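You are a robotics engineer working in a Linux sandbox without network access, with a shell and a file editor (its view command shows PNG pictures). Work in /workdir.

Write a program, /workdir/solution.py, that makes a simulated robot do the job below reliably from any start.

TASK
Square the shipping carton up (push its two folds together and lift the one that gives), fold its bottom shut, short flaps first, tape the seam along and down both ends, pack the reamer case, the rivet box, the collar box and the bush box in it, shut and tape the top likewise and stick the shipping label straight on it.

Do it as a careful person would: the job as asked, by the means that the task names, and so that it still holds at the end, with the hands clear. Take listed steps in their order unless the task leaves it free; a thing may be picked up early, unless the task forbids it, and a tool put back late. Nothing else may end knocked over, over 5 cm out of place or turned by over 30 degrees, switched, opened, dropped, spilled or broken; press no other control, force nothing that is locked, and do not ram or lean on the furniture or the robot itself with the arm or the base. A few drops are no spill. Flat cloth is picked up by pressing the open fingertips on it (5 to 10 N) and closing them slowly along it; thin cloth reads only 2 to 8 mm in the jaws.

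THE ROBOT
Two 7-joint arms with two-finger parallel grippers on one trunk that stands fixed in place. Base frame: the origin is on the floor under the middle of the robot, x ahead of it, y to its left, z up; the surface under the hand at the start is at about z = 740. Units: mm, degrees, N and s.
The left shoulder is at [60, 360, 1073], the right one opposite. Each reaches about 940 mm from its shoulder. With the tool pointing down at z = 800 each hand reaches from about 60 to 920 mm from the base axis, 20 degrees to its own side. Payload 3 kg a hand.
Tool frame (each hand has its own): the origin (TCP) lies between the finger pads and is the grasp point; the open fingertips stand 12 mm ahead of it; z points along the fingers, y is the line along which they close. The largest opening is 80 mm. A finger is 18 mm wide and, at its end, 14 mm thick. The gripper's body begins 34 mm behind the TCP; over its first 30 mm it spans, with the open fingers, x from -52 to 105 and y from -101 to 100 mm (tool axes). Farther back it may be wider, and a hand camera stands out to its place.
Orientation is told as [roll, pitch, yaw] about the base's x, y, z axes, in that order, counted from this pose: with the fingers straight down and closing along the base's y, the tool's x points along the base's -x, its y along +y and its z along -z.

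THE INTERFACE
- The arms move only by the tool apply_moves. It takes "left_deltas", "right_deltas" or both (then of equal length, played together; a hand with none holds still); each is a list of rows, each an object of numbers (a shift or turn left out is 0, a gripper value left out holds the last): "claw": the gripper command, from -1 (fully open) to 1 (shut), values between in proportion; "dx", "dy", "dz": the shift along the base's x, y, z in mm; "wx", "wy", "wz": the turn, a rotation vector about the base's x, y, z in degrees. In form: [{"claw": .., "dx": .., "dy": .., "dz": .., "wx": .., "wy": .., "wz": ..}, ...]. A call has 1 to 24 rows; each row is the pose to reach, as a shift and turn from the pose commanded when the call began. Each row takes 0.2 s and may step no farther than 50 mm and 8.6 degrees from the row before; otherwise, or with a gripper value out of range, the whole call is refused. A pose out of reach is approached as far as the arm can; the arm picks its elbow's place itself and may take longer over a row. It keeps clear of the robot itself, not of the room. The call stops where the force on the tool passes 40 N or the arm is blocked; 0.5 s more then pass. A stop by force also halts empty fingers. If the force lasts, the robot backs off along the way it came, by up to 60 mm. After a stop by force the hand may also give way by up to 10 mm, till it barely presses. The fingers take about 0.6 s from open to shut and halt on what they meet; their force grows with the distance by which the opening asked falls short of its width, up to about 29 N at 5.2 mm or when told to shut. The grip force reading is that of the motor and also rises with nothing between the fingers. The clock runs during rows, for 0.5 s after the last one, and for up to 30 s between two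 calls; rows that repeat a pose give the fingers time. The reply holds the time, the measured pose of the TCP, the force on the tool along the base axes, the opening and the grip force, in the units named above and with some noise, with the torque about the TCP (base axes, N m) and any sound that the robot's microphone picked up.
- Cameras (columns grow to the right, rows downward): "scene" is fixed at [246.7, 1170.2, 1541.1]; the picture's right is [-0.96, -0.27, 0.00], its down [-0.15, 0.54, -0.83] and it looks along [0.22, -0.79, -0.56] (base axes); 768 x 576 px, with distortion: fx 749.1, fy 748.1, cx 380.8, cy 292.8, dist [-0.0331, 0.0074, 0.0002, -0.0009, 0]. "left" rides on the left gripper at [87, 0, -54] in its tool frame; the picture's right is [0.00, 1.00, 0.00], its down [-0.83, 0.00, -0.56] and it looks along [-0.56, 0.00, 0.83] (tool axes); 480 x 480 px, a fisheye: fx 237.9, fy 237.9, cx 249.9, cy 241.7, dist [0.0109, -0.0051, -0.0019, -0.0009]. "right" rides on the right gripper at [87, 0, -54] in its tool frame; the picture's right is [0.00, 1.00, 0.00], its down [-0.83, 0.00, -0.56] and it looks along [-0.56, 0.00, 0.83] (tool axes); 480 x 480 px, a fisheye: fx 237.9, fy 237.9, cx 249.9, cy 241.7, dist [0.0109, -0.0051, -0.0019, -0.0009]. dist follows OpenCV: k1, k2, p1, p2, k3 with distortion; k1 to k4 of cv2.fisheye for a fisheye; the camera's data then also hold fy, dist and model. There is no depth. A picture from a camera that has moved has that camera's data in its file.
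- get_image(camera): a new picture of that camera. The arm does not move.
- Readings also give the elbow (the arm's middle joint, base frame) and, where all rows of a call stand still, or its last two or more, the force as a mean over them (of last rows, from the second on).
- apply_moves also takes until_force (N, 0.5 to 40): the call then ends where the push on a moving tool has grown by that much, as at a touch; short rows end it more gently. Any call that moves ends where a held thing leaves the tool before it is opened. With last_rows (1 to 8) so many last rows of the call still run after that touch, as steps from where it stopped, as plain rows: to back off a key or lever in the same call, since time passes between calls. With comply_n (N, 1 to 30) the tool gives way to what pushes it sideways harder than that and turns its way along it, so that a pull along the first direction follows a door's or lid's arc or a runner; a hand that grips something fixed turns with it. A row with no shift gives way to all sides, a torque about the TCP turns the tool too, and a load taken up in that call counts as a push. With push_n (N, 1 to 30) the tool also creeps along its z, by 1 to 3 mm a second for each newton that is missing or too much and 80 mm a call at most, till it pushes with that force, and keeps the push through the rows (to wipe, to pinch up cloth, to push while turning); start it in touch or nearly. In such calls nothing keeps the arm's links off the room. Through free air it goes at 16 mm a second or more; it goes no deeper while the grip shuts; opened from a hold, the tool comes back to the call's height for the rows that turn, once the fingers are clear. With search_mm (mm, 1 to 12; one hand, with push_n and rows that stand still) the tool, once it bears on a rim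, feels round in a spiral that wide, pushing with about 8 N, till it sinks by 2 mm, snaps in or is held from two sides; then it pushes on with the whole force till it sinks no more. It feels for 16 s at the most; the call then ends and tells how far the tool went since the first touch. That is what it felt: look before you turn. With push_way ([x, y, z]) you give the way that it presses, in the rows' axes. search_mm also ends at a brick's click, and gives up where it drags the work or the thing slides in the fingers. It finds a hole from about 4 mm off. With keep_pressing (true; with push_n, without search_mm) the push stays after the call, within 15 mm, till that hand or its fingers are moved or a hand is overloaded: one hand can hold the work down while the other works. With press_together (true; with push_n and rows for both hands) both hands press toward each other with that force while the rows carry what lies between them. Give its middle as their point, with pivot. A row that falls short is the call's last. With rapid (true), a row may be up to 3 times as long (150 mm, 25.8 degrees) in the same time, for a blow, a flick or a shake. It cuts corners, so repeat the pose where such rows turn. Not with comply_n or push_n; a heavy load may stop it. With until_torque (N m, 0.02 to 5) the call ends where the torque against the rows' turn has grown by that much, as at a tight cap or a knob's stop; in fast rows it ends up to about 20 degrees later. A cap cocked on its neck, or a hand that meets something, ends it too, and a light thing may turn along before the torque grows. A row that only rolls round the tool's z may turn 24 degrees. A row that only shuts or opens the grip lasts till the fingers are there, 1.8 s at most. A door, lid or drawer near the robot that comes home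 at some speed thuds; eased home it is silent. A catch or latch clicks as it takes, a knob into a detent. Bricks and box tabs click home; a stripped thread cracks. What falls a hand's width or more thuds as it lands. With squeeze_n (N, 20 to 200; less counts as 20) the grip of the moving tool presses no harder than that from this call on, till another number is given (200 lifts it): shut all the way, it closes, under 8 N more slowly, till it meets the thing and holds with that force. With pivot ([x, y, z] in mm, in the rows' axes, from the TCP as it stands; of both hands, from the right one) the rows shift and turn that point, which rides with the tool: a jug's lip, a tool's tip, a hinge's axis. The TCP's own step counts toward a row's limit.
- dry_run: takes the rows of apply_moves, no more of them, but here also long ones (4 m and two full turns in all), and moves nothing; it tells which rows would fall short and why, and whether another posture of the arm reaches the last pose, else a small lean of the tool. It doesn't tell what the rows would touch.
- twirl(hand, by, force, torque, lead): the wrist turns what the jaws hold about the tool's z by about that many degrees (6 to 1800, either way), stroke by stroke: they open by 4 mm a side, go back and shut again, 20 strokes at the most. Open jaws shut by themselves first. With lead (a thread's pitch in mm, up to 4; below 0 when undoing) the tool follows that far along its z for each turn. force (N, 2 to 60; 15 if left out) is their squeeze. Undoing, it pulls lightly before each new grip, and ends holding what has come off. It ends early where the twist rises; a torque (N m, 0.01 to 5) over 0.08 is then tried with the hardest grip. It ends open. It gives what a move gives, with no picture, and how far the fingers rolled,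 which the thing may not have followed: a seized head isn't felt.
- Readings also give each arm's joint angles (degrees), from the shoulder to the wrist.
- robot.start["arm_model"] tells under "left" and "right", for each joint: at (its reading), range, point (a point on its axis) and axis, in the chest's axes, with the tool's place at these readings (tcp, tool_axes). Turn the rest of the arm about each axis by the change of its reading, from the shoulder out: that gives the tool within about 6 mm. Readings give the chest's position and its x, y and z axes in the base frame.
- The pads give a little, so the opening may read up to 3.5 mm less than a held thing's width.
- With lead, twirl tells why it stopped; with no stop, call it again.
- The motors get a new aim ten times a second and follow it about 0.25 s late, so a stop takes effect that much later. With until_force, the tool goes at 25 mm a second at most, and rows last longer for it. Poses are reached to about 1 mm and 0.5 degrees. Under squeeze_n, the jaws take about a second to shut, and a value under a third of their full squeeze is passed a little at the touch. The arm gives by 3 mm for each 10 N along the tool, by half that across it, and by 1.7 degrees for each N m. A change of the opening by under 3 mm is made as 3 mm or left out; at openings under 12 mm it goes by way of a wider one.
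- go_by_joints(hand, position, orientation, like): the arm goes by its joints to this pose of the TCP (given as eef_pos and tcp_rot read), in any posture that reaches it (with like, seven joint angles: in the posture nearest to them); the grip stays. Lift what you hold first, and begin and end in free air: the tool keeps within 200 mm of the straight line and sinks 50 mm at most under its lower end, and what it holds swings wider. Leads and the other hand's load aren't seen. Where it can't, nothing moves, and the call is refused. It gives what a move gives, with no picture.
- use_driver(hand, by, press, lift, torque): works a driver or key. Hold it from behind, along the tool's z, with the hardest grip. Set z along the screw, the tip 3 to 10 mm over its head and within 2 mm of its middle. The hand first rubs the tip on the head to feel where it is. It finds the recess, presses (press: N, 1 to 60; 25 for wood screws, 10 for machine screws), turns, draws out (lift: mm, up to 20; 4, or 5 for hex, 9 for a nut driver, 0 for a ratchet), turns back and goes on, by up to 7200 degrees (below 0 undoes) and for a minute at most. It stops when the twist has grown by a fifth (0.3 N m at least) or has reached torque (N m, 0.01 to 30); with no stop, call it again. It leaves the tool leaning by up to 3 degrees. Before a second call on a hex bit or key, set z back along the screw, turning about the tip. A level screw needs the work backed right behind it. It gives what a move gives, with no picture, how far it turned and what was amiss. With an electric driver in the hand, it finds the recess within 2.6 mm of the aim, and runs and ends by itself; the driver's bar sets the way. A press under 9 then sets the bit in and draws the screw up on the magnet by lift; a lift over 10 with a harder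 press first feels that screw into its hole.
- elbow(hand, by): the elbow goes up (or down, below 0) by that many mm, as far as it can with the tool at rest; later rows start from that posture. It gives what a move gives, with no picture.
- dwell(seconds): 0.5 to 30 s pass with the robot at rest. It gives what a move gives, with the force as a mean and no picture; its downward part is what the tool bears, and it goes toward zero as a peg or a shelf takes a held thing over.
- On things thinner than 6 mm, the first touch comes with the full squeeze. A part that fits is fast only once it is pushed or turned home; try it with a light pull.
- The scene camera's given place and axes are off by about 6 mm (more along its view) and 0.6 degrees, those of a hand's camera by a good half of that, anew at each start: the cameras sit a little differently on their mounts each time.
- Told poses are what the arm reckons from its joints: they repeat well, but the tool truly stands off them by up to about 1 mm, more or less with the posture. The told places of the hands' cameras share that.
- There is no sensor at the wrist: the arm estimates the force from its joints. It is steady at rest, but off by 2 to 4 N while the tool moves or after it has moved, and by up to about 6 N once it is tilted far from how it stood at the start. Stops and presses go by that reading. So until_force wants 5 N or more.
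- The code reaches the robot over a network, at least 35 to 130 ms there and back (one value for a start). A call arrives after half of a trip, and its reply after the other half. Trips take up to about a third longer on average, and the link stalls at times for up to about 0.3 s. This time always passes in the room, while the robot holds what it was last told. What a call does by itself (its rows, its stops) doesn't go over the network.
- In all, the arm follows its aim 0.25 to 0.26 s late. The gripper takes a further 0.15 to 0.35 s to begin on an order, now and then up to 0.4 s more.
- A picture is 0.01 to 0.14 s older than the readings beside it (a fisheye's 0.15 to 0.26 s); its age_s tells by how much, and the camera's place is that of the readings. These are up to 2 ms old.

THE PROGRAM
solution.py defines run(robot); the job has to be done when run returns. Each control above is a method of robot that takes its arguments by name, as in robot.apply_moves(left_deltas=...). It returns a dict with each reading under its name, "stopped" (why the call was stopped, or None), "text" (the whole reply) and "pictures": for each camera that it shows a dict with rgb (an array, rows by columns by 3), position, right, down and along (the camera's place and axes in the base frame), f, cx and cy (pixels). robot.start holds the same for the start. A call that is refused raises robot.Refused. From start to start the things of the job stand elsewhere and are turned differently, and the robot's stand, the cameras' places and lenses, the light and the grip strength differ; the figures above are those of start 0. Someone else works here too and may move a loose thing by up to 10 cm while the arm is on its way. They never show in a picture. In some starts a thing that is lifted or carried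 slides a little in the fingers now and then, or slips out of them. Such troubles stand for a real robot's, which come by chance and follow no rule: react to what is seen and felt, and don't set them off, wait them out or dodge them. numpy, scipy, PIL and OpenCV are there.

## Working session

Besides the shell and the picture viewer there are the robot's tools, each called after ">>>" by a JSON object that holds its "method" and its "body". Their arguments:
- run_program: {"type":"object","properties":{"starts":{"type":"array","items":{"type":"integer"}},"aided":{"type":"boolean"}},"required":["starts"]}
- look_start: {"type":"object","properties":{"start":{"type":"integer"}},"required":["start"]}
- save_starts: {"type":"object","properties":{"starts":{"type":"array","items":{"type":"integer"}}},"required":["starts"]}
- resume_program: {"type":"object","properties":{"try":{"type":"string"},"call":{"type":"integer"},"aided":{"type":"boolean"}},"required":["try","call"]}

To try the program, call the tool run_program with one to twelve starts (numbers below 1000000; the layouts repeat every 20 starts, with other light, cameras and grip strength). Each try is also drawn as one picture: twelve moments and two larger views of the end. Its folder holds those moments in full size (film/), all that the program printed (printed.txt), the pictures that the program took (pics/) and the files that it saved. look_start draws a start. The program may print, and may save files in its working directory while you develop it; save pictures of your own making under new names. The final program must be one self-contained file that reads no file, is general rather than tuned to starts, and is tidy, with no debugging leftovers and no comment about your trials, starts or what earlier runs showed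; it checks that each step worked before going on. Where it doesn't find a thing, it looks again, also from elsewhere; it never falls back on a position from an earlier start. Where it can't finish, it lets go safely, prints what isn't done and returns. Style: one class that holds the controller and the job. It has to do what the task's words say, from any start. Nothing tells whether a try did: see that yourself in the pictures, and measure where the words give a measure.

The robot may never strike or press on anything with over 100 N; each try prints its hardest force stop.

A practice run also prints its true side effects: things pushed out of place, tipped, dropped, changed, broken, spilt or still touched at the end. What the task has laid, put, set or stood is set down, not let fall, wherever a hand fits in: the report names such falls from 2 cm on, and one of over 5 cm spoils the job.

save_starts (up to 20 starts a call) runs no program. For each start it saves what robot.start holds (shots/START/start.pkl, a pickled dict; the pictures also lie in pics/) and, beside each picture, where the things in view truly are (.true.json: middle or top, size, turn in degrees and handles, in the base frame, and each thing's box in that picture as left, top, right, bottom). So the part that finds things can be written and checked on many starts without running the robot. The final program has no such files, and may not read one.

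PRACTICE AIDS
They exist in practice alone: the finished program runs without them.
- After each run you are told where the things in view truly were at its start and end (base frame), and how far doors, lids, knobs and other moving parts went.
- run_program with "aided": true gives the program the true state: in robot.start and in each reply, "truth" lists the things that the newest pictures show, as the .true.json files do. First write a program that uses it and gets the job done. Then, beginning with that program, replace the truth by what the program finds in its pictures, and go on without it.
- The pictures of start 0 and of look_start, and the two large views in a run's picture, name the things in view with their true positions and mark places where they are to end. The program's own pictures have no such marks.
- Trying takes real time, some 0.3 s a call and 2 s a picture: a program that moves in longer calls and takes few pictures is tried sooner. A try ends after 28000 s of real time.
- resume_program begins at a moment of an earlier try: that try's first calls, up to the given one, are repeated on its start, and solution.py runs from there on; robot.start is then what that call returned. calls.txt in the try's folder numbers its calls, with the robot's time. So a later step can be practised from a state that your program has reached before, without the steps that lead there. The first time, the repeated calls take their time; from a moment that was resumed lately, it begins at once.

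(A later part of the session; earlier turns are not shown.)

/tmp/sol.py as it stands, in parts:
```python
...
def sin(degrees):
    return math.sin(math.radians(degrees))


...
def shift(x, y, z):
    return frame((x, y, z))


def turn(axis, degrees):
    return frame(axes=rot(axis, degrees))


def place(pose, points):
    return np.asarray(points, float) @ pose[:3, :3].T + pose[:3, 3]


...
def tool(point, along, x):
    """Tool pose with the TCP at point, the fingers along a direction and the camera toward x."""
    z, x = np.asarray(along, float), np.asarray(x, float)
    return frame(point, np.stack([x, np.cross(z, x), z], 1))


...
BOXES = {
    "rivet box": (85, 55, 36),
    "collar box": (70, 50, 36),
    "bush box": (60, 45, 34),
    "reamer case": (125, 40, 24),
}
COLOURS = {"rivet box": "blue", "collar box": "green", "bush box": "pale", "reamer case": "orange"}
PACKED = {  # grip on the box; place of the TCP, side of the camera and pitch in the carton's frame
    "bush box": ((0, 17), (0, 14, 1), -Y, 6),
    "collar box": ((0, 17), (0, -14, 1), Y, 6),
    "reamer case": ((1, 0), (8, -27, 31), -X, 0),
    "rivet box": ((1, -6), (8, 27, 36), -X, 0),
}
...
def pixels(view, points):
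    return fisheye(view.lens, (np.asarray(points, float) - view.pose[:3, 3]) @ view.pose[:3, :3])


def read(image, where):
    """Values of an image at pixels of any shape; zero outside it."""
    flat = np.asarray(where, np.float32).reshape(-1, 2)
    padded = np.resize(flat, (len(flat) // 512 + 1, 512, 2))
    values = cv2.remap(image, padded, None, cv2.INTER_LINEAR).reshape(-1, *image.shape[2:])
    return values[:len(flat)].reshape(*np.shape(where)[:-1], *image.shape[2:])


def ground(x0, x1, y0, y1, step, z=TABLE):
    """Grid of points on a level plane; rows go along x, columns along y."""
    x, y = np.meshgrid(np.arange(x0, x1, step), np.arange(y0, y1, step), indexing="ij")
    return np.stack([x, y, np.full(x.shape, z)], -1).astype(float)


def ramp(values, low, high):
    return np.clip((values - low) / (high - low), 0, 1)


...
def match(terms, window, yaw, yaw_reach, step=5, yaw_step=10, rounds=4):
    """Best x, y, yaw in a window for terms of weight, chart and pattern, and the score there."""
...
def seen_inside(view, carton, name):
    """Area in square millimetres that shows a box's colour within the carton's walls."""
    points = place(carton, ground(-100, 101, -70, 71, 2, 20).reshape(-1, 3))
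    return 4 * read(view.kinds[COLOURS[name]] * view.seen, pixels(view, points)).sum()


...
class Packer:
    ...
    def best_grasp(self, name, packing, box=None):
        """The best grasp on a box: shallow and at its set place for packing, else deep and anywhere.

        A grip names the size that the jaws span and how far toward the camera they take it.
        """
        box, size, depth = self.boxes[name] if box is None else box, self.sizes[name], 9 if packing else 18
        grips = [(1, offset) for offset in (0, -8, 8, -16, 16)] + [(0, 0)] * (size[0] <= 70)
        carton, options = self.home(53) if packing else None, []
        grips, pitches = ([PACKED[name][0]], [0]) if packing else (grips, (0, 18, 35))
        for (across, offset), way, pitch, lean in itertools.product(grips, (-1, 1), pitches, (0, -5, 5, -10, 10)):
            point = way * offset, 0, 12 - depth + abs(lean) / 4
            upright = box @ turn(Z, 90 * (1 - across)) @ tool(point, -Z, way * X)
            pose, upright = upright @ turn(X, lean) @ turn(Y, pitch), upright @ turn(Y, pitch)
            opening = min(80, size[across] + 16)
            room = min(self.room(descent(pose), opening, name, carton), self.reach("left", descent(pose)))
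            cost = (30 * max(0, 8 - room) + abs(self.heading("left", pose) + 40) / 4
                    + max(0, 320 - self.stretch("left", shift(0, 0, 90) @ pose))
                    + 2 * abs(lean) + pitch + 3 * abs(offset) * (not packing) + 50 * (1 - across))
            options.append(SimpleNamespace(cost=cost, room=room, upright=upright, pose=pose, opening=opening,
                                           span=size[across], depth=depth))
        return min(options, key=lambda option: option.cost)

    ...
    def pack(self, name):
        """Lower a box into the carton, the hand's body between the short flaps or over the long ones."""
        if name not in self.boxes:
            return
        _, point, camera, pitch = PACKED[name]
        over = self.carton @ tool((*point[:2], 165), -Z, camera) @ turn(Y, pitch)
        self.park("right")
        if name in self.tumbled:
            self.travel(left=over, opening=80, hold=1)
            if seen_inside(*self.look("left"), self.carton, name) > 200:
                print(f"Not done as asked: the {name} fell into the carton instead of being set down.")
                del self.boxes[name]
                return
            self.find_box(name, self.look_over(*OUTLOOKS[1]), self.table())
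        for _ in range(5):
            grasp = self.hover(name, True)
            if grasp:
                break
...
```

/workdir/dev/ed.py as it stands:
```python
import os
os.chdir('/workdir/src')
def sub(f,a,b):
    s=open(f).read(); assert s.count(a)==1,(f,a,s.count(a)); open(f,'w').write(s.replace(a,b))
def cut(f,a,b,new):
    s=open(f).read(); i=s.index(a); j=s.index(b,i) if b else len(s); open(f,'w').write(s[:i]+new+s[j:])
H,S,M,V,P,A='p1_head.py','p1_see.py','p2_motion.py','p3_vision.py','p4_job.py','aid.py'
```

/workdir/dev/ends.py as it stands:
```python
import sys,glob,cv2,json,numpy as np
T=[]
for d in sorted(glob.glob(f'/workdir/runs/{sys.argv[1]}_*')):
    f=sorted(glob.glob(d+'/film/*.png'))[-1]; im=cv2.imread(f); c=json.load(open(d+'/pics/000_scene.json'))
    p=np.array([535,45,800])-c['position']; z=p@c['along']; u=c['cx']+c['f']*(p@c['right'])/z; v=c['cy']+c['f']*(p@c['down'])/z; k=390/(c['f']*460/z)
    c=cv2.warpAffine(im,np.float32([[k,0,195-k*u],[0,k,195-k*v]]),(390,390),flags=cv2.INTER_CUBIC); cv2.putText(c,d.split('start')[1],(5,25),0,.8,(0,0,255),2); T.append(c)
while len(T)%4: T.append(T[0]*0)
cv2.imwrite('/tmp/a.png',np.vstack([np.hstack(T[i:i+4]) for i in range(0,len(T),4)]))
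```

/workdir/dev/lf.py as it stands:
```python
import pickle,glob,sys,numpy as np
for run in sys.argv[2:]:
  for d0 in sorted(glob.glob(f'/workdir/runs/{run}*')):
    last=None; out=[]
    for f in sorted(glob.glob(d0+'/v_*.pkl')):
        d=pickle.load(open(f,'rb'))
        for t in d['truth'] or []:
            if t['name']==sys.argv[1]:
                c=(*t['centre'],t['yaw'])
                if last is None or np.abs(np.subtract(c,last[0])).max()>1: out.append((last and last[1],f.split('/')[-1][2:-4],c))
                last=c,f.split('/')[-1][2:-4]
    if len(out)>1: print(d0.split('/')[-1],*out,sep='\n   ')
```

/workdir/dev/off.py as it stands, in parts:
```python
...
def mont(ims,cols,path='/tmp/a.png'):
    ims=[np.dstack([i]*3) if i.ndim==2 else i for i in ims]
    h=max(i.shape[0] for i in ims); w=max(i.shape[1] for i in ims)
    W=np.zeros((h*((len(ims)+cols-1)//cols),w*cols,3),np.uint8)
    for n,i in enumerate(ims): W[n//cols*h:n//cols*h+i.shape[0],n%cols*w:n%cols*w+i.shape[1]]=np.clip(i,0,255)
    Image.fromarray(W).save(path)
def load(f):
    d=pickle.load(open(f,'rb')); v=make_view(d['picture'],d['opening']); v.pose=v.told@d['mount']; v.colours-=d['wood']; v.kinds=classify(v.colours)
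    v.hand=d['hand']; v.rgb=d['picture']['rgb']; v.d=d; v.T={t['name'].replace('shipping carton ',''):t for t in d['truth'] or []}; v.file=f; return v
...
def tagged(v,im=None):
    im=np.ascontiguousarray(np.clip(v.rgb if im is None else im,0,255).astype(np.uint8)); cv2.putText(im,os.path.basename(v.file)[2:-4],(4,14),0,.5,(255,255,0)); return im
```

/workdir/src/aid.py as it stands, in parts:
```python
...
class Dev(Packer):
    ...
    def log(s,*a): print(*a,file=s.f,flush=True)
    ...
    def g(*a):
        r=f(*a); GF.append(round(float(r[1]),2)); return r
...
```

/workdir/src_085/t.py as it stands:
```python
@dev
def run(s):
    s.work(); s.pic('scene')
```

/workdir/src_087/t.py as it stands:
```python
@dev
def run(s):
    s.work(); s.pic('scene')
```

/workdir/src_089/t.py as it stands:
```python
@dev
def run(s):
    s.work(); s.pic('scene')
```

```bash
cd /workdir; grep -n "STEP ('reamer" -A8 runs/099_start254/log.txt | cut -c1-200; ls runs/099_start254/v_*pack*; sed -n 286,345p runs/099_start257/log.txt | cut -c1-210
```

```text
279:STEP ('reamer case',) #267
280-#268 t=566.1 park R [ 420 -540 1100] [0 0 0] F[1 0 0] M[0.02, 0.28, 0.11] o60 Q[-21 -27  -5 142  -2  65 -25] 
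281-#269 t=570.1 pack L [482  43 958] [ 0  0 -1] F[-1  2 -2] M[-0.32, 0.07, -0.19] o78 Q[ 42   5  -5 130   1  45  35] 
282-STEP ('rivet box',) #270
283-#271 t=571.6 park R [ 420 -540 1100] [0 0 0] F[2 1 0] M[-0.16, 0.23, 0.03] o60 Q[-21 -27  -5 142  -2  65 -25] 
284-#272 t=573.0 park R [ 420 -540 1100] [0 0 0] F[2 1 0] M[-0.15, 0.24, 0.02] o60 Q[-21 -27  -5 142  -2  65 -25] 
285-#273 t=577.5 hover L [345 313 872] [-10   0 -91] F[ 0  1 -2] M[-0.16, 0.32, -0.15] o70 Q[ 48 -20 -46 169 -23  38 -67] 
286-    SEEN rivet box [346.3 319.6 776. ] -90.6 fit [0.97] err [-0.7  0.6] -0.6 tilt 0
287-#275 t=579.6 pick L [346 314 798] [-10   0 -91] F[ 0  1 -1] M[-0.13, 0.2, -0.17] o70 Q[ 63   5 -50 168  18  20 -95] 
runs/099_start254/v_251_pack_left.pkl
runs/099_start254/v_267_pack_left.pkl
runs/099_start254/v_270_pack_left.pkl
runs/099_start254/v_284_pack_left.pkl
#282 t=567.9 pack L [474  84 794] [ 0  6 89] F[-1  0 -1] M[-0.12, -0.07, 0.17] o68 Q[ 46  23 -10 137  29  18  98] 
#283 t=570.5 pack L [474  85 958] [ 0  6 89] F[ 1 -1 -2] M[0.07, 0.12, 0.24] o68 Q[ 52  -1 -19 138   8  39 115] 
STEP ('collar box',) #284
#285 t=572.6 park R [ 420 -540 1100] [0 0 0] F[0 0 0] M[0.18, 0.03, -0.2] o60 Q[-21 -27  -5 142  -2  65 -24] 
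#286 t=574.0 park R [ 420 -540 1100] [0 0 0] F[0 0 0] M[0.19, 0.03, -0.2] o60 Q[-21 -27  -5 142  -2  65 -24] 
#287 t=579.4 hover L [ 373  279 1040] [ -6   3 -90] F[-1 -1 -1] M[0.16, -0.06, 0.12] o80 Q[ 58 -46 -40 154 -28  73 -50] 
#288 t=582.1 hover L [344 333 872] [ -10    0 -138] F[-2 -1 -1] M[0.19, -0.2, 0.14] o80 Q[ 68 -41 -73 167 -59  56 -88] 
#289 t=583.9 raise_elbow L [345 333 872] [ -10    0 -138] F[-1 -2 -2] M[0.17, -0.16, 0.19] o80 Q[  33  -19  -30  170  -28   37 -110] 
    SEEN collar box [331.9 321.9 776. ] -48.4 fit [0.92] err [ 0.9 -0.1] -0.4 tilt 0
#291 t=585.9 pick L [345 334 799] [ -10    0 -138] F[-1 -2 -1] M[0.13, -0.01, 0.15] o80 Q[  36    3  -31  170  -20   16 -114] 
#292 t=587.5 pick L [344 333 782] [ -10    0 -138] F[-3 -2 -1] M[0.3, -0.35, 0.13] o80 Q[  35    8  -28  169  -15   12 -117] 
#293 t=589.4 pick L [348 331 788] [ -10    0 -138] F[ 0 -2 -2] M[0.2, -0.06, 0.14] o0 Q[  35    6  -29  169  -15   14 -116] stopped in row 1 (left hand): the force on the tool passed its limit at 40 N (the read
MISHAP stopped in row 1 (left hand): the force on the tool passed its limit at 40 N (the readings are from after the stop) 
#294 PIC scene Bb=90.0 carton [474.0, 146.0, 792.0] yaw -1.0 tilt 90 fbf=90.2 ftf=-48.6 lbf=89.9 ltf=0.0 lw=88.1 rbf=89.9 rw=88.1
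#297 t=590.7 let_go L [348 331 788] [ -10    0 -138] F[ 0 -1 -1] M[0.07, -0.04, 0.1] o0 Q[  35    6  -29  169  -15   14 -116] R [ 420 -540 1100] [0 0 0] F[0 0 0] M[0.09, -0.08, 0.13] o60 Q[-21 -27  -5 141  -2  
#298 t=592.1 let_go L [348 331 788] [ -10    0 -138] F[ 0 -1 -2] M[0.03, 0.07, 0.11] o20 Q[  35    6  -29  169  -15   14 -116]  stops so far: 1, the hardest at 40 N
#299 t=593.4 let_go L [353 324 837] [ -10    0 -138] F[-1 -3  0] M[0.15, 0.13, 0.15] o20 Q[  35   -7  -30  169  -24   27 -111]  stops so far: 1, the hardest at 40 N
#300 t=595.0 let_go R [ 420 -540 1100] [0 0 0] F[0 0 0] M[0.08, -0.04, 0.08] o80 Q[-21 -27  -5 141  -2  66 -24]  stops so far: 1, the hardest at 40 N
#301 t=595.8 let_go R [ 420 -540 1100] [0 0 0] F[0 0 0] M[0.09, -0.05, 0.07] o80 Q[-21 -27  -5 141  -2  66 -24]  stops so far: 1, the hardest at 40 N
#302 t=599.9 let_go L [ 479  410 1060] [  0   0 -50] F[ 0 -1 -1] M[0.05, -0.16, 0.19] o20 Q[ 15 -22 -21 142  -9  59 -49]  stops so far: 1, the hardest at 40 N
#303 t=601.2 go_by_joints L [ 480  409 1060] [  0   0 -50] F[-1  1 -1] M[-0.18, -0.15, 0.14] o20 Q[ -2 -21  -4 143  -2  58 -55]  stops so far: 1, the hardest at 40 N
#304 t=603.4 let_go R [ 480 -271 1060] [ 0  0 50] F[ 1 -1  0] M[0.16, -0.08, -0.17] o80 Q[  3 -20   9 141   4  59 -41]  stops so far: 1, the hardest at 40 N
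#305 t=604.2 go_by_joints R [ 480 -271 1060] [ 0  0 50] F[ 1 -1  0] M[0.17, -0.06, -0.17] o80 Q[  3 -20   9 141   4  59 -41]  stops so far: 1, the hardest at 40 N
#306 t=607.8 find_carton L [599 195 994] [   0  -18 -135] F[-2 -2 -2] M[0.13, -0.26, 0.07] o20 Q[  14   13   -1  113   17   65 -131] R [349 -54 994] [  0 -18  45] F[1 1 1] M[-0.01, 0.0, 0.15] o80 Q[ 21 -25  30 
    CARTON [475.1  72.2] yaw -0.8 moved 2 flaps [-50 -54   0  -6] shear 0 fit 0.45; [475.5  70.7] yaw -0.7 moved 2 flaps [-46 -48   0   0] shear -1 fit 0.43; err [1.  1.7] Bt=-49 fbf=90 ftf=-49 lbf=90 ltf=0 lw=
#309 t=612.9 park R [ 420 -540 1100] [0 0 0] F[1 0 1] M[0.24, 0.09, -0.13] o80 Q[-21 -27  -5 141  -2  66 -24]  stops so far: 1, the hardest at 40 N
#310 t=614.4 park R [ 420 -540 1100] [0 0 0] F[ 1 -1  0] M[0.23, 0.03, -0.14] o80 Q[-21 -27  -5 141  -3  66 -24]  stops so far: 1, the hardest at 40 N
#311 t=618.0 hover L [344 333 872] [ -10    0 -138] F[-2 -2  1] M[0.15, -0.39, 0.17] o80 Q[   7  -17    0  172  -12   34 -121]  stops so far: 1, the hardest at 40 N
    SEEN collar box [312.4 341.9 776. ] -46.0 fit [0.91] err [0.4 0.9] 0.0 tilt 0
#313 t=619.6 park R [ 420 -540 1100] [0 0 0] F[ 1 -2  1] M[0.26, 0.05, -0.16] o80 Q[-21 -27  -5 141  -3  65 -24]  stops so far: 1, the hardest at 40 N
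#314 t=623.5 hover L [312 342 860] [  0  18 -46] F[-1 -1 -2] M[0.18, -0.14, 0.08] o66 Q[ -7 -17  18 173  -8  39 -29]  stops so far: 1, the hardest at 40 N
    SEEN collar box [312.4 341.6 776. ] -46.0 fit [0.96] err [0.4 0.6] 0.0 tilt 0
#316 t=626.0 pick L [312 341 796] [  0  18 -46] F[-2 -1 -2] M[0.15, 0.07, 0.19] o66 Q[-15   1  20 170 -30  25 -12]  stops so far: 1, the hardest at 40 N
#317 t=627.9 pick L [312 341 770] [  0  18 -46] F[-1  0  0] M[0.05, 0.03, 0.05] o66 Q[-15   9  16 168 -44  22  -2]  stops so far: 1, the hardest at 40 N
#318 t=629.5 pick L [312 341 770] [  0  18 -46] F[0 0 0] M[0.05, 0.04, 0.05] o50g21 Q[-15   9  16 168 -44  22  -2]  stops so far: 1, the hardest at 40 N
#319 t=630.7 pick L [313 341 815] [  0  18 -46] F[ 0 -1 -2] M[0.23, 0.08, 0.14] o50g22 Q[-14  -5  21 172 -20  28 -20]  stops so far: 1, the hardest at 40 N
#320 t=633.0 set_down L [393 364 786] [ 0 18  0] F[ 1 -1 -1] M[0.09, 0.03, 0.13] o50g21 Q[-20  12  17 155  -9  31   6]  stops so far: 1, the hardest at 40 N
#321 t=635.0 set_down L [393 364 770] [ 0 18  0] F[-1 -3 -2] M[0.31, 0.1, 0.05] o50g21 Q[-19  16  16 154 -11  29   8] stopped in row 6 (left hand): the force on the tool changed by as much as was asked; the com
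#322 t=636.5 set_down L [393 364 770] [ 0 18  0] F[-1 -3 -1] M[0.33, 0.09, 0.05] o64 Q[-19  16  16 154 -11  29   8]  stops so far: 1, the hardest at 40 N
#323 t=637.9 set_down L [393 364 860] [ 0 18  0] F[ 0 -1 -4] M[-0.01, 0.06, 0.04] o64 Q[-21  -3  20 156   1  44  -1]  stops so far: 1, the hardest at 40 N
    SEEN collar box [393.5 364.6 776. ] 0.0 fit [0.95] err [0.5 0.6] 0.0 tilt 0
#325 t=639.5 park R [ 420 -540 1100] [0 0 0] F[1 0 0] M[0.1, 0.15, -0.03] o80 Q[-21 -27  -5 141  -3  65 -24]  stops so far: 1, the hardest at 40 N
#326 t=643.0 hover L [393 382 868] [  0   0 -90] F[-2 -1  0] M[0.05, -0.31, -0.03] o80 Q[ -9 -11   6 168   3  23 -96]  stops so far: 1, the hardest at 40 N
    SEEN collar box [393.5 364.6 776. ] 0.0 fit [0.91] err [0.5 0.6] 0.0 tilt 0
#328 t=645.0 pick L [393 382 795] [  0   0 -90] F[ 1 -2 -1] M[0.27, 0.16, 0.14] o80 Q[ -9   8   4 166  -4   6 -91]  stops so far: 1, the hardest at 40 N
#329 t=646.6 pick L [393 382 779] [  0   0 -90] F[ 0 -2 -2] M[0.28, 0.03, 0.26] o80 Q[ -7  12   2 165  -6   3 -90]  stops so far: 1, the hardest at 40 N
#330 t=648.4 pick L [393 382 779] [  0   0 -90] F[ 0 -2 -1] M[0.24, 0.03, 0.28] o70g21 Q[ -8  12   2 165  -6   3 -90]  stops so far: 1, the hardest at 40 N
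#331 t=649.5 pick L [393 382 824] [  0   0 -90] F[-2 -2 -4] M[0.22, -0.15, 0.1] o70g21 Q[-11   0   8 168   0  12 -94]  stops so far: 1, the hardest at 40 N
#332 t=651.5 bring_over L [479 321 863] [  0   6 -91] F[-2  0 -1] M[0.07, -0.04, 0.02] o70g21 Q[ -9   3  15 152 -15  27 -71]  stops so far: 1, the hardest at 40 N
#333 t=655.0 bring_over L [475  56 903] [  0   6 -91] F[-1 -1 -2] M[0.14, -0.06, 0.35] o70g21 Q[  5  13  32 131 -17  43 -41]  stops so far: 1, the hardest at 40 N
#334 t=660.2 pack L [475  56 794] [  0   6 -91] F[-1 -2 -2] M[0.19, 0.0, 0.19] o70g21 Q[ 11  28  24 130 -31  32 -30]  stops so far: 1, the hardest at 40 N
#335 t=661.7 pack L [475  57 794] [  0   6 -91] F[-1 -2 -1] M[0.15, -0.03, 0.21] o78 Q[ 11  28  24 130 -31  32 -30]  stops so far: 1, the hardest at 40 N
#336 t=664.3 pack L [475  57 958] [  0   6 -91] F[-1 -2 -1] M[0.1, -0.25, 0.11] o78 Q[  4   6  34 130 -11  50 -46]  stops so far: 1, the hardest at 40 N
#338 t=668.8 find_carton L [600 196 994] [   0  -18 -135] F[-1 -1 -2] M[0.11, -0.1, 0.06] o78 Q[  -8   14   22  113   12   64 -127] R [350 -54 994] [  0 -18  45] F[0 1 1] M[0.12, -0.03, 0.08] o80 Q[ 21 -24  30 
    CARTON [474.   67.1] yaw -1.2 moved 4 flaps [-54 -52  -2   0] shear -1 fit 0.48; [474.2  69.2] yaw -1.1 moved 2 flaps [-48 -46   0   0] shear -2 fit 0.42; err [-0.3  0.2] Bt=-49 ftf=-49 lbf=90 ltf=0 lw=88 r
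STEP ('reamer case',) #340
#341 t=674.0 park R [ 419 -540 1100] [0 0 0] F[ 0  1 -1] M[0.07, 0.02, 0.03] o80 Q[-21 -27  -5 142  -2  66 -24]  stops so far: 1, the hardest at 40 N
#342 t=675.4 park R [ 419 -540 1100] [0 0 0] F[ 1  0 -1] M[0.09, 0.05, -0.02] o80 Q[-21 -27  -5 142  -2  65 -24]  stops so far: 1, the hardest at 40 N
#343 t=680.6 hover L [693 366 857] [0 0 0] F[-2 -1 -2] M[-0.04, -0.19, 0.06] o56 Q[  4  31  -5 109   4  41  -3]  stops so far: 1, the hardest at 40 N
#344 t=681.5 raise_elbow L [693 366 857] [0 0 0] F[-2 -2 -2] M[-0.03, -0.19, 0.06] o56 Q[  4  31  -5 109   4  41  -3]  left hand out of reach, approached as far as the arm can: row 1 stops so far: 1, the hardes
```

```bash
cd /workdir/dev; cat > s5.py <<'E'
import glob,re,collections
C=collections.Counter()
for f in sorted(glob.glob('/workdir/runs/0[89]*/log.txt')):
    L=open(f).read().split('\n'); step=None
    for i,l in enumerate(L):
        if l.startswith('STEP'): step=l
        m=re.match(r'#\d+ t=\S+ pick L \[(.*?)\] \[(.*?)\].* o(\d+)g(\d+)',l)
        if m and ' pick ' in L[i-1] and 'g' not in L[i-1].split(' o')[1][:4]:
            rot=[int(v) for v in m[2].split()]; nxt=[x for x in L[i+1:i+8]]
            kind='pack' if any('bring_over' in x for x in nxt[:3]) else 'set' if any('set_down' in x for x in nxt[:3]) else '?'
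            bad=any('left the tool' in x or 'slipped' in x for x in nxt[:5])
            C[kind,int(m[3])//5*5,abs(rot[0])//3*3,bad]+=1
for k in sorted(C): print(k,C[k])
E
python3 s5.py; cat > i1.py <<'E'
from off import *
ims=[]
v=load('/workdir/runs/099_start254/v_270_pack_left.pkl'); print(seen_inside(v,v.d['carton'],'reamer case'))
mont([tagged(v),v.kinds['orange']*255],2)
E
python3 i1.py
```

```text
('?', 0, 0, False) 9
('?', 0, 9, False) 1
('?', 35, 0, False) 1
('?', 40, 0, False) 21
('?', 40, 0, True) 2
('?', 45, 0, True) 1
('?', 50, 0, True) 1
('?', 55, 0, False) 21
('?', 55, 0, True) 7
('?', 55, 9, False) 1
('?', 60, 0, False) 20
('?', 60, 0, True) 3
('?', 60, 9, False) 1
('?', 60, 9, True) 1
('?', 65, 0, False) 5
('?', 70, 0, False) 17
('pack', 35, 0, False) 5
('pack', 40, 0, False) 27
('pack', 40, 0, True) 1
('pack', 55, 0, False) 31
('pack', 55, 0, True) 2
('pack', 55, 9, False) 2
('pack', 60, 0, False) 31
('pack', 60, 0, True) 3
('pack', 60, 3, False) 2
('pack', 60, 9, False) 3
('pack', 65, 0, False) 10
('pack', 70, 0, False) 23
('set', 40, 0, False) 42
('set', 40, 0, True) 2
('set', 40, 3, False) 2
('set', 40, 9, False) 3
('set', 45, 0, False) 32
('set', 45, 0, True) 1
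('set', 50, 0, False) 39
('set', 50, 0, True) 1
('set', 55, 0, False) 36
('set', 55, 0, True) 1
('set', 55, 3, False) 4
('set', 55, 12, False) 3
('set', 70, 0, False) 2
428.19873
```

View /tmp/a.png

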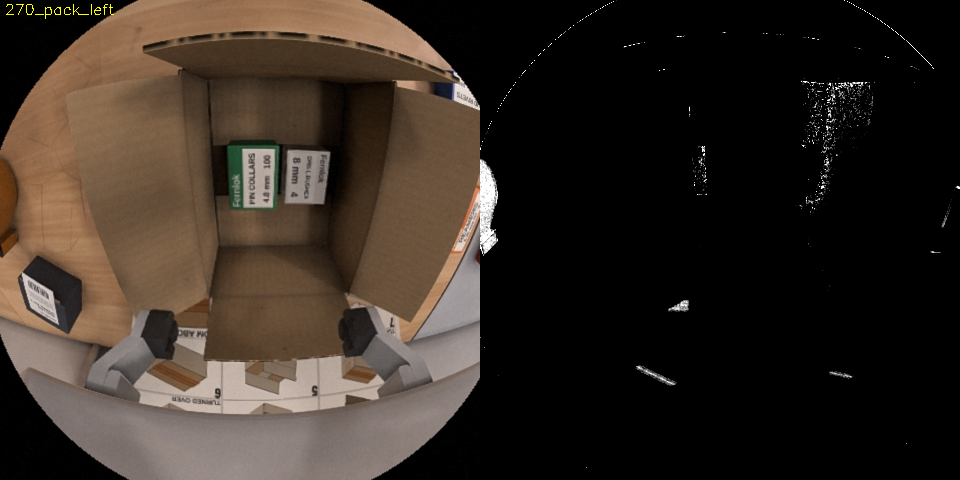

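```bash
cd /workdir/dev; cat > i2.py <<'E'
from off import *
import collections
def area(v,carton,name):
    points = place(carton, ground(-100, 101, -70, 71, 2, 20).reshape(-1, 3))
    m=v.kinds[COLOURS[name]]*v.seen
    old=4*read(m,pixels(v,points)).sum()
    m2=ramp(cv2.GaussianBlur(m*(1-v.kinds['dark']),(0,0),1.2),0.5,0.7)
    m3=ramp(cv2.GaussianBlur(m,(0,0),1.5),0.6,0.8)
    return [round(x) for x in (old,4*read(m2,pixels(v,points)).sum(),4*read(m3,pixels(v,points)).sum())]
R=collections.defaultdict(list)
fs=sorted(glob.glob('/workdir/runs/0[89]*/v_*_pack_left.pkl')+glob.glob('/workdir/runs/0[789]*/v_*_inside_left.pkl'))
print(len(fs))
for f in fs:
    v=load(f)
    if not v.T: continue
    c=v.d['carton']; inv=np.linalg.inv(c)
    if np.abs(place(inv,v.d['tool'][:3,3])[:2]).max()>60: continue
    ins=[n for n in BOXES if n in v.T and (np.abs(place(inv,v.T[n]['centre'])[:2])<(105,76)).all()]
    for i,n in enumerate(PACKED):
        later=[m for m in list(PACKED)[i+1:] if m in ins]
        if later: continue
        R[n,n in ins].append((area(v,c,n),f.split('/')[3][-12:]+f.split('/')[4][1:6]))
for k in sorted(R):
    a=np.array([r[0] for r in R[k]]); print(k,len(a),'min',a.min(0),'p10',np.percentile(a,10,axis=0),'max',a.max(0), sorted(R[k],key=lambda r:r[0][2])[:3] if k[1] else sorted(R[k],key=lambda r:r[0][2])[-2:])
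E
timeout 550 python3 i2.py
```

```text
253
('bush box', False) 11 min [0 0 0] p10 [0. 0. 0.] max [3 0 0] [([0, 0, 0], '096_start224_252_'), ([3, 0, 0], '096_start237_289_')]
('bush box', True) 60 min [1615 1373 1476] p10 [2016.3 1922.4 1866.5] max [2700 2279 2428] [([1617, 1373, 1476], '093_start213_238_'), ([1615, 1390, 1487], '094_start213_238_'), ([1634, 1443, 1488], '094_start213_258_')]
('collar box', False) 71 min [0 0 0] p10 [0. 0. 0.] max [15  0  0] [([0, 0, 0], '099_start256_257_'), ([0, 0, 0], '099_start257_284_')]
('collar box', True) 60 min [314  14  44] p10 [428.7 110.7 143.3] max [2346 1518 1930] [([314, 14, 44], '096_start225_243_'), ([403, 142, 91], '089_start200_264_'), ([388, 73, 94], '086_start106_302_')]
('reamer case', False) 131 min [0 0 0] p10 [19.  0.  0.] max [614   0   0] [([148, 0, 0], '099_start257_284_'), ([128, 0, 0], '099_start257_337_')]
('reamer case', True) 65 min [1565  318  858] p10 [1931.6  658.4 1130.6] max [3089 1548 1516] [([1565, 796, 858], '094_start213_345_'), ([2018, 833, 977], '086_start106_319_'), ([1593, 984, 989], '099_start251_246_')]
('rivet box', False) 196 min [0 0 0] p10 [0. 0. 0.] max [108   0   0] [([3, 0, 0], '099_start257_337_'), ([15, 0, 0], '099_start257_355_')]
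('rivet box', True) 57 min [2016  101 1592] p10 [2295.2  567.8 1785. ] max [4933 1810 4646] [([2016, 227, 1592], '086_start119_270_'), ([2265, 506, 1719], '089_start212_353_'), ([2227, 1458, 1742], '096_start221_373_')]
```

```bash
cd /workdir/dev; cat > _e.py <<'E'
from ed import *
sub(S,"""    return 4 * read(view.kinds[COLOURS[name]] * view.seen, pixels(view, points)).sum()""",
"""    patches = ramp(cv2.GaussianBlur(view.kinds[COLOURS[name]] * view.seen, (0, 0), 1.5), 0.6, 0.8)
    return 4 * read(patches, pixels(view, points)).sum()""")
sub(P,"self.carton, name) > 200:","self.carton, name) > 25:")
sub(P,"""            point = way * offset, 0, 12 - depth + abs(lean) / 4
            upright = box @ turn(Z, 90 * (1 - across)) @ tool(point, -Z, way * X)
            pose, upright = upright @ turn(X, lean) @ turn(Y, pitch), upright @ turn(Y, pitch)
""","""            point = way * offset, 0, 12 - depth + np.sign(depth - 12) * abs(lean) / 4
            upright = box @ turn(Z, 90 * (1 - across)) @ tool(point, -Z, way * X)
            pose = upright @ shift(0, 12 * sin(lean), 0) @ turn(X, lean) @ turn(Y, pitch)
            upright = upright @ turn(Y, pitch)
""")
E
python3 _e.py; cat > _t.py <<'E'
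from off import *
for lean in (-10,10):
    print(place(shift(0, 12 * sin(lean), 0) @ turn(X, lean),[(0,0,12),(0,40,12),(0,-40,12)]))
E
python3 _t.py; cat fuzz.py | head -60
```

```text
[[  0.     0.    11.82]
 [  0.    39.39   4.87]
 [  0.   -39.39  18.76]]
[[  0.     0.    11.82]
 [  0.    39.39  18.76]
 [  0.   -39.39   4.87]]
"""fake robot with random faults; reports exceptions and lines never run"""
import sys,glob,pickle,random,traceback,io,contextlib as cl,copy,numpy as np
src=''.join(open(f).read() for f in sorted(glob.glob('/workdir/src/p[1-4]*.py'))); G={}
open('/tmp/sol.py','w').write(src); code=compile(src,'/tmp/sol.py','exec'); exec(code,G); globals().update({k:v for k,v in G.items() if not k.startswith('__')})
D=pickle.load(open('/workdir/dev/scenes.pkl','rb')); hit=set()
mon=sys.monitoring; mon.use_tool_id(1,'c')
def line(c,n):
    if c.co_filename=='/tmp/sol.py': hit.add(n)
    return mon.DISABLE
mon.register_callback(1,mon.events.LINE,line); mon.set_events(1,mon.events.LINE)
class Refused(Exception): pass
class Robot:
    Refused=Refused
    def __init__(s,p):
        s.p=p; s.T={'left':frame((412,342,1057),DOWN),'right':frame((588,13,1084),DOWN)}; s.o={h:80. for h in HANDS}; s.n=0; s.start=s.reply(); s.f=0
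    def reply(s,stopped=None):
        s.n+=1; r=dict(stopped=stopped,text='',heard=random.choice(['','snap']),pictures={h:None for h in HANDS})
        for h in HANDS:
            r.update({h+'_eef_pos':s.T[h][:3,3].tolist(),h+'_tcp_rot':Rotation.from_matrix(s.T[h][:3,:3]@DOWN).as_euler('xyz',degrees=True).tolist(),h+'_opening':s.o[h],h+'_grip_force':0,h+'_torque':[0,0,0],
              h+'_ft_force':[0,(s.n%3)*9*SIDE[h]*(1 if random.random()<.9 else -1) if 0 else 0,0],h+'_joint angles':[0,0,random.choice([0,50]),0,0,0,0],h+'_elbow':[0,0,random.choice([1300,1380])]})
        if getattr(s,'pinch',0): r['left_ft_force']=[0,9,0]; r['right_ft_force']=[0,-9,0]
        return r
    def apply_moves(s,until_force=None,**k):
        f=sys._getframe(1); names=[]
        while f: names.append(f.f_code.co_name); L=f.f_locals if f.f_code.co_name in('pick','tip_over') else locals().get('L'); f=f.f_back
        s.pinch='tip_over' in names and 'free' in L and random.random()>s.p
        import json; json.dumps(k)
        for h in HANDS:
            rows=k.get(h+'_deltas')
            if not rows: continue
            assert 1<=len(rows)<=24; last=np.zeros(6)
            for r in rows:
                v=np.array([r[a] for a in('dx','dy','dz','wx','wy','wz')]); assert np.isfinite(v).all()
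                assert np.linalg.norm(v[:3]-last[:3])<=50.001 and apart(frame(axes=rot(last[3:],1)),frame(axes=rot(v[3:],1)))[1]<=8.601,(names,v,last); last=v; assert -1<=r.get('claw',0)<=1
            s.T[h]=frame(s.T[h][:3,3]+v[:3],rot(v[3:],1)@s.T[h][:3,:3])
            if 'claw' in r:
                s.o[h]=40*(1-r['claw'])
                if s.o[h]==0 and random.random()>s.p: s.o[h]=L['grasp'].span if 'pick' in names else (54 if 'tip_gun' in names else 22) if 'grasp_gun' in names else 0
        if random.random()<s.p/12:
            if random.random()<.5: s.o={h:0 for h in HANDS}
            return s.reply('stopped in row 1: the held thing left the tool; x')
        if random.random()<s.p/6 and len(rows or k.get('left_deltas') or k['right_deltas'])>1:
            r=s.reply(); r['text']='x\nleft hand out of reach, approached as far as the arm can: row %d (row 3: the arm is stretched; short by 11.0 mm'%len(rows or k.get('left_deltas') or k['right_deltas']); return r
        if until_force and (any(n in names for n in('feel_roller','drag','lower'))!=(random.random()<s.p/2)): return s.reply('the force changed by as much as was asked; x')
        return s.reply()
    def get_image(s,camera): return s.reply()
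    def dwell(s,seconds): return s.reply()
    def elbow(s,hand,by): float(by); return s.reply()
    def go_by_joints(s,hand,position,orientation,like):
        if random.random()<s.p: raise Refused('no')
        s.T[hand]=frame(position,Rotation.from_euler('xyz',orientation,degrees=True).as_matrix()@DOWN); return s.reply()
def trial(k,p):
    d=copy.deepcopy(D[k]); R=Robot(p); s=Packer(R); bad=lambda q=1:random.random()<p*q
    jog=lambda T,q=1:level(*(T[:2,3]+np.random.uniform(-70,70,2)),T[2,3],yaw_of(T)+random.uniform(-30,30)) if bad(q) else T
    G['make_view']=lambda *a:SimpleNamespace(told=np.eye(4),colours=np.zeros(3)); G['wood_colour']=lambda v:0; G['classify']=lambda c:0
    G['true_mounts']=lambda v:{h:np.eye(4) for h in HANDS}; G['table_edges']=lambda *a:(d['near_edge'],d['left_edge'])
    fit=lambda:0.1 if bad() else .8
    G['locate_leaflet']=lambda *a:(d['leaflet'],fit()); G['locate_flat']=lambda *a:(jog(d['carton'] if s.carton is None else s.carton),fit())
    def box(v,name,w,size,taken):
        T=jog(s.boxes.get(name,d['boxes'][name]),.5); return level(*T[:2,3],TABLE+size[2],yaw_of(T)),fit()*(1 if size==BOXES[name] else random.uniform(0,1.5))
```

```bash
cd /workdir/dev; timeout 400 python3 fuzz.py 3 | grep -v "^not run" | tail -5; cd ../src; ./mk t.py; cd ..; python3 dev/lf.py leaflet 099; python3 dev/ends.py 099
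```

```text
373 ['The carton is packed, taped and labelled.']
done 3 of 3 []
```

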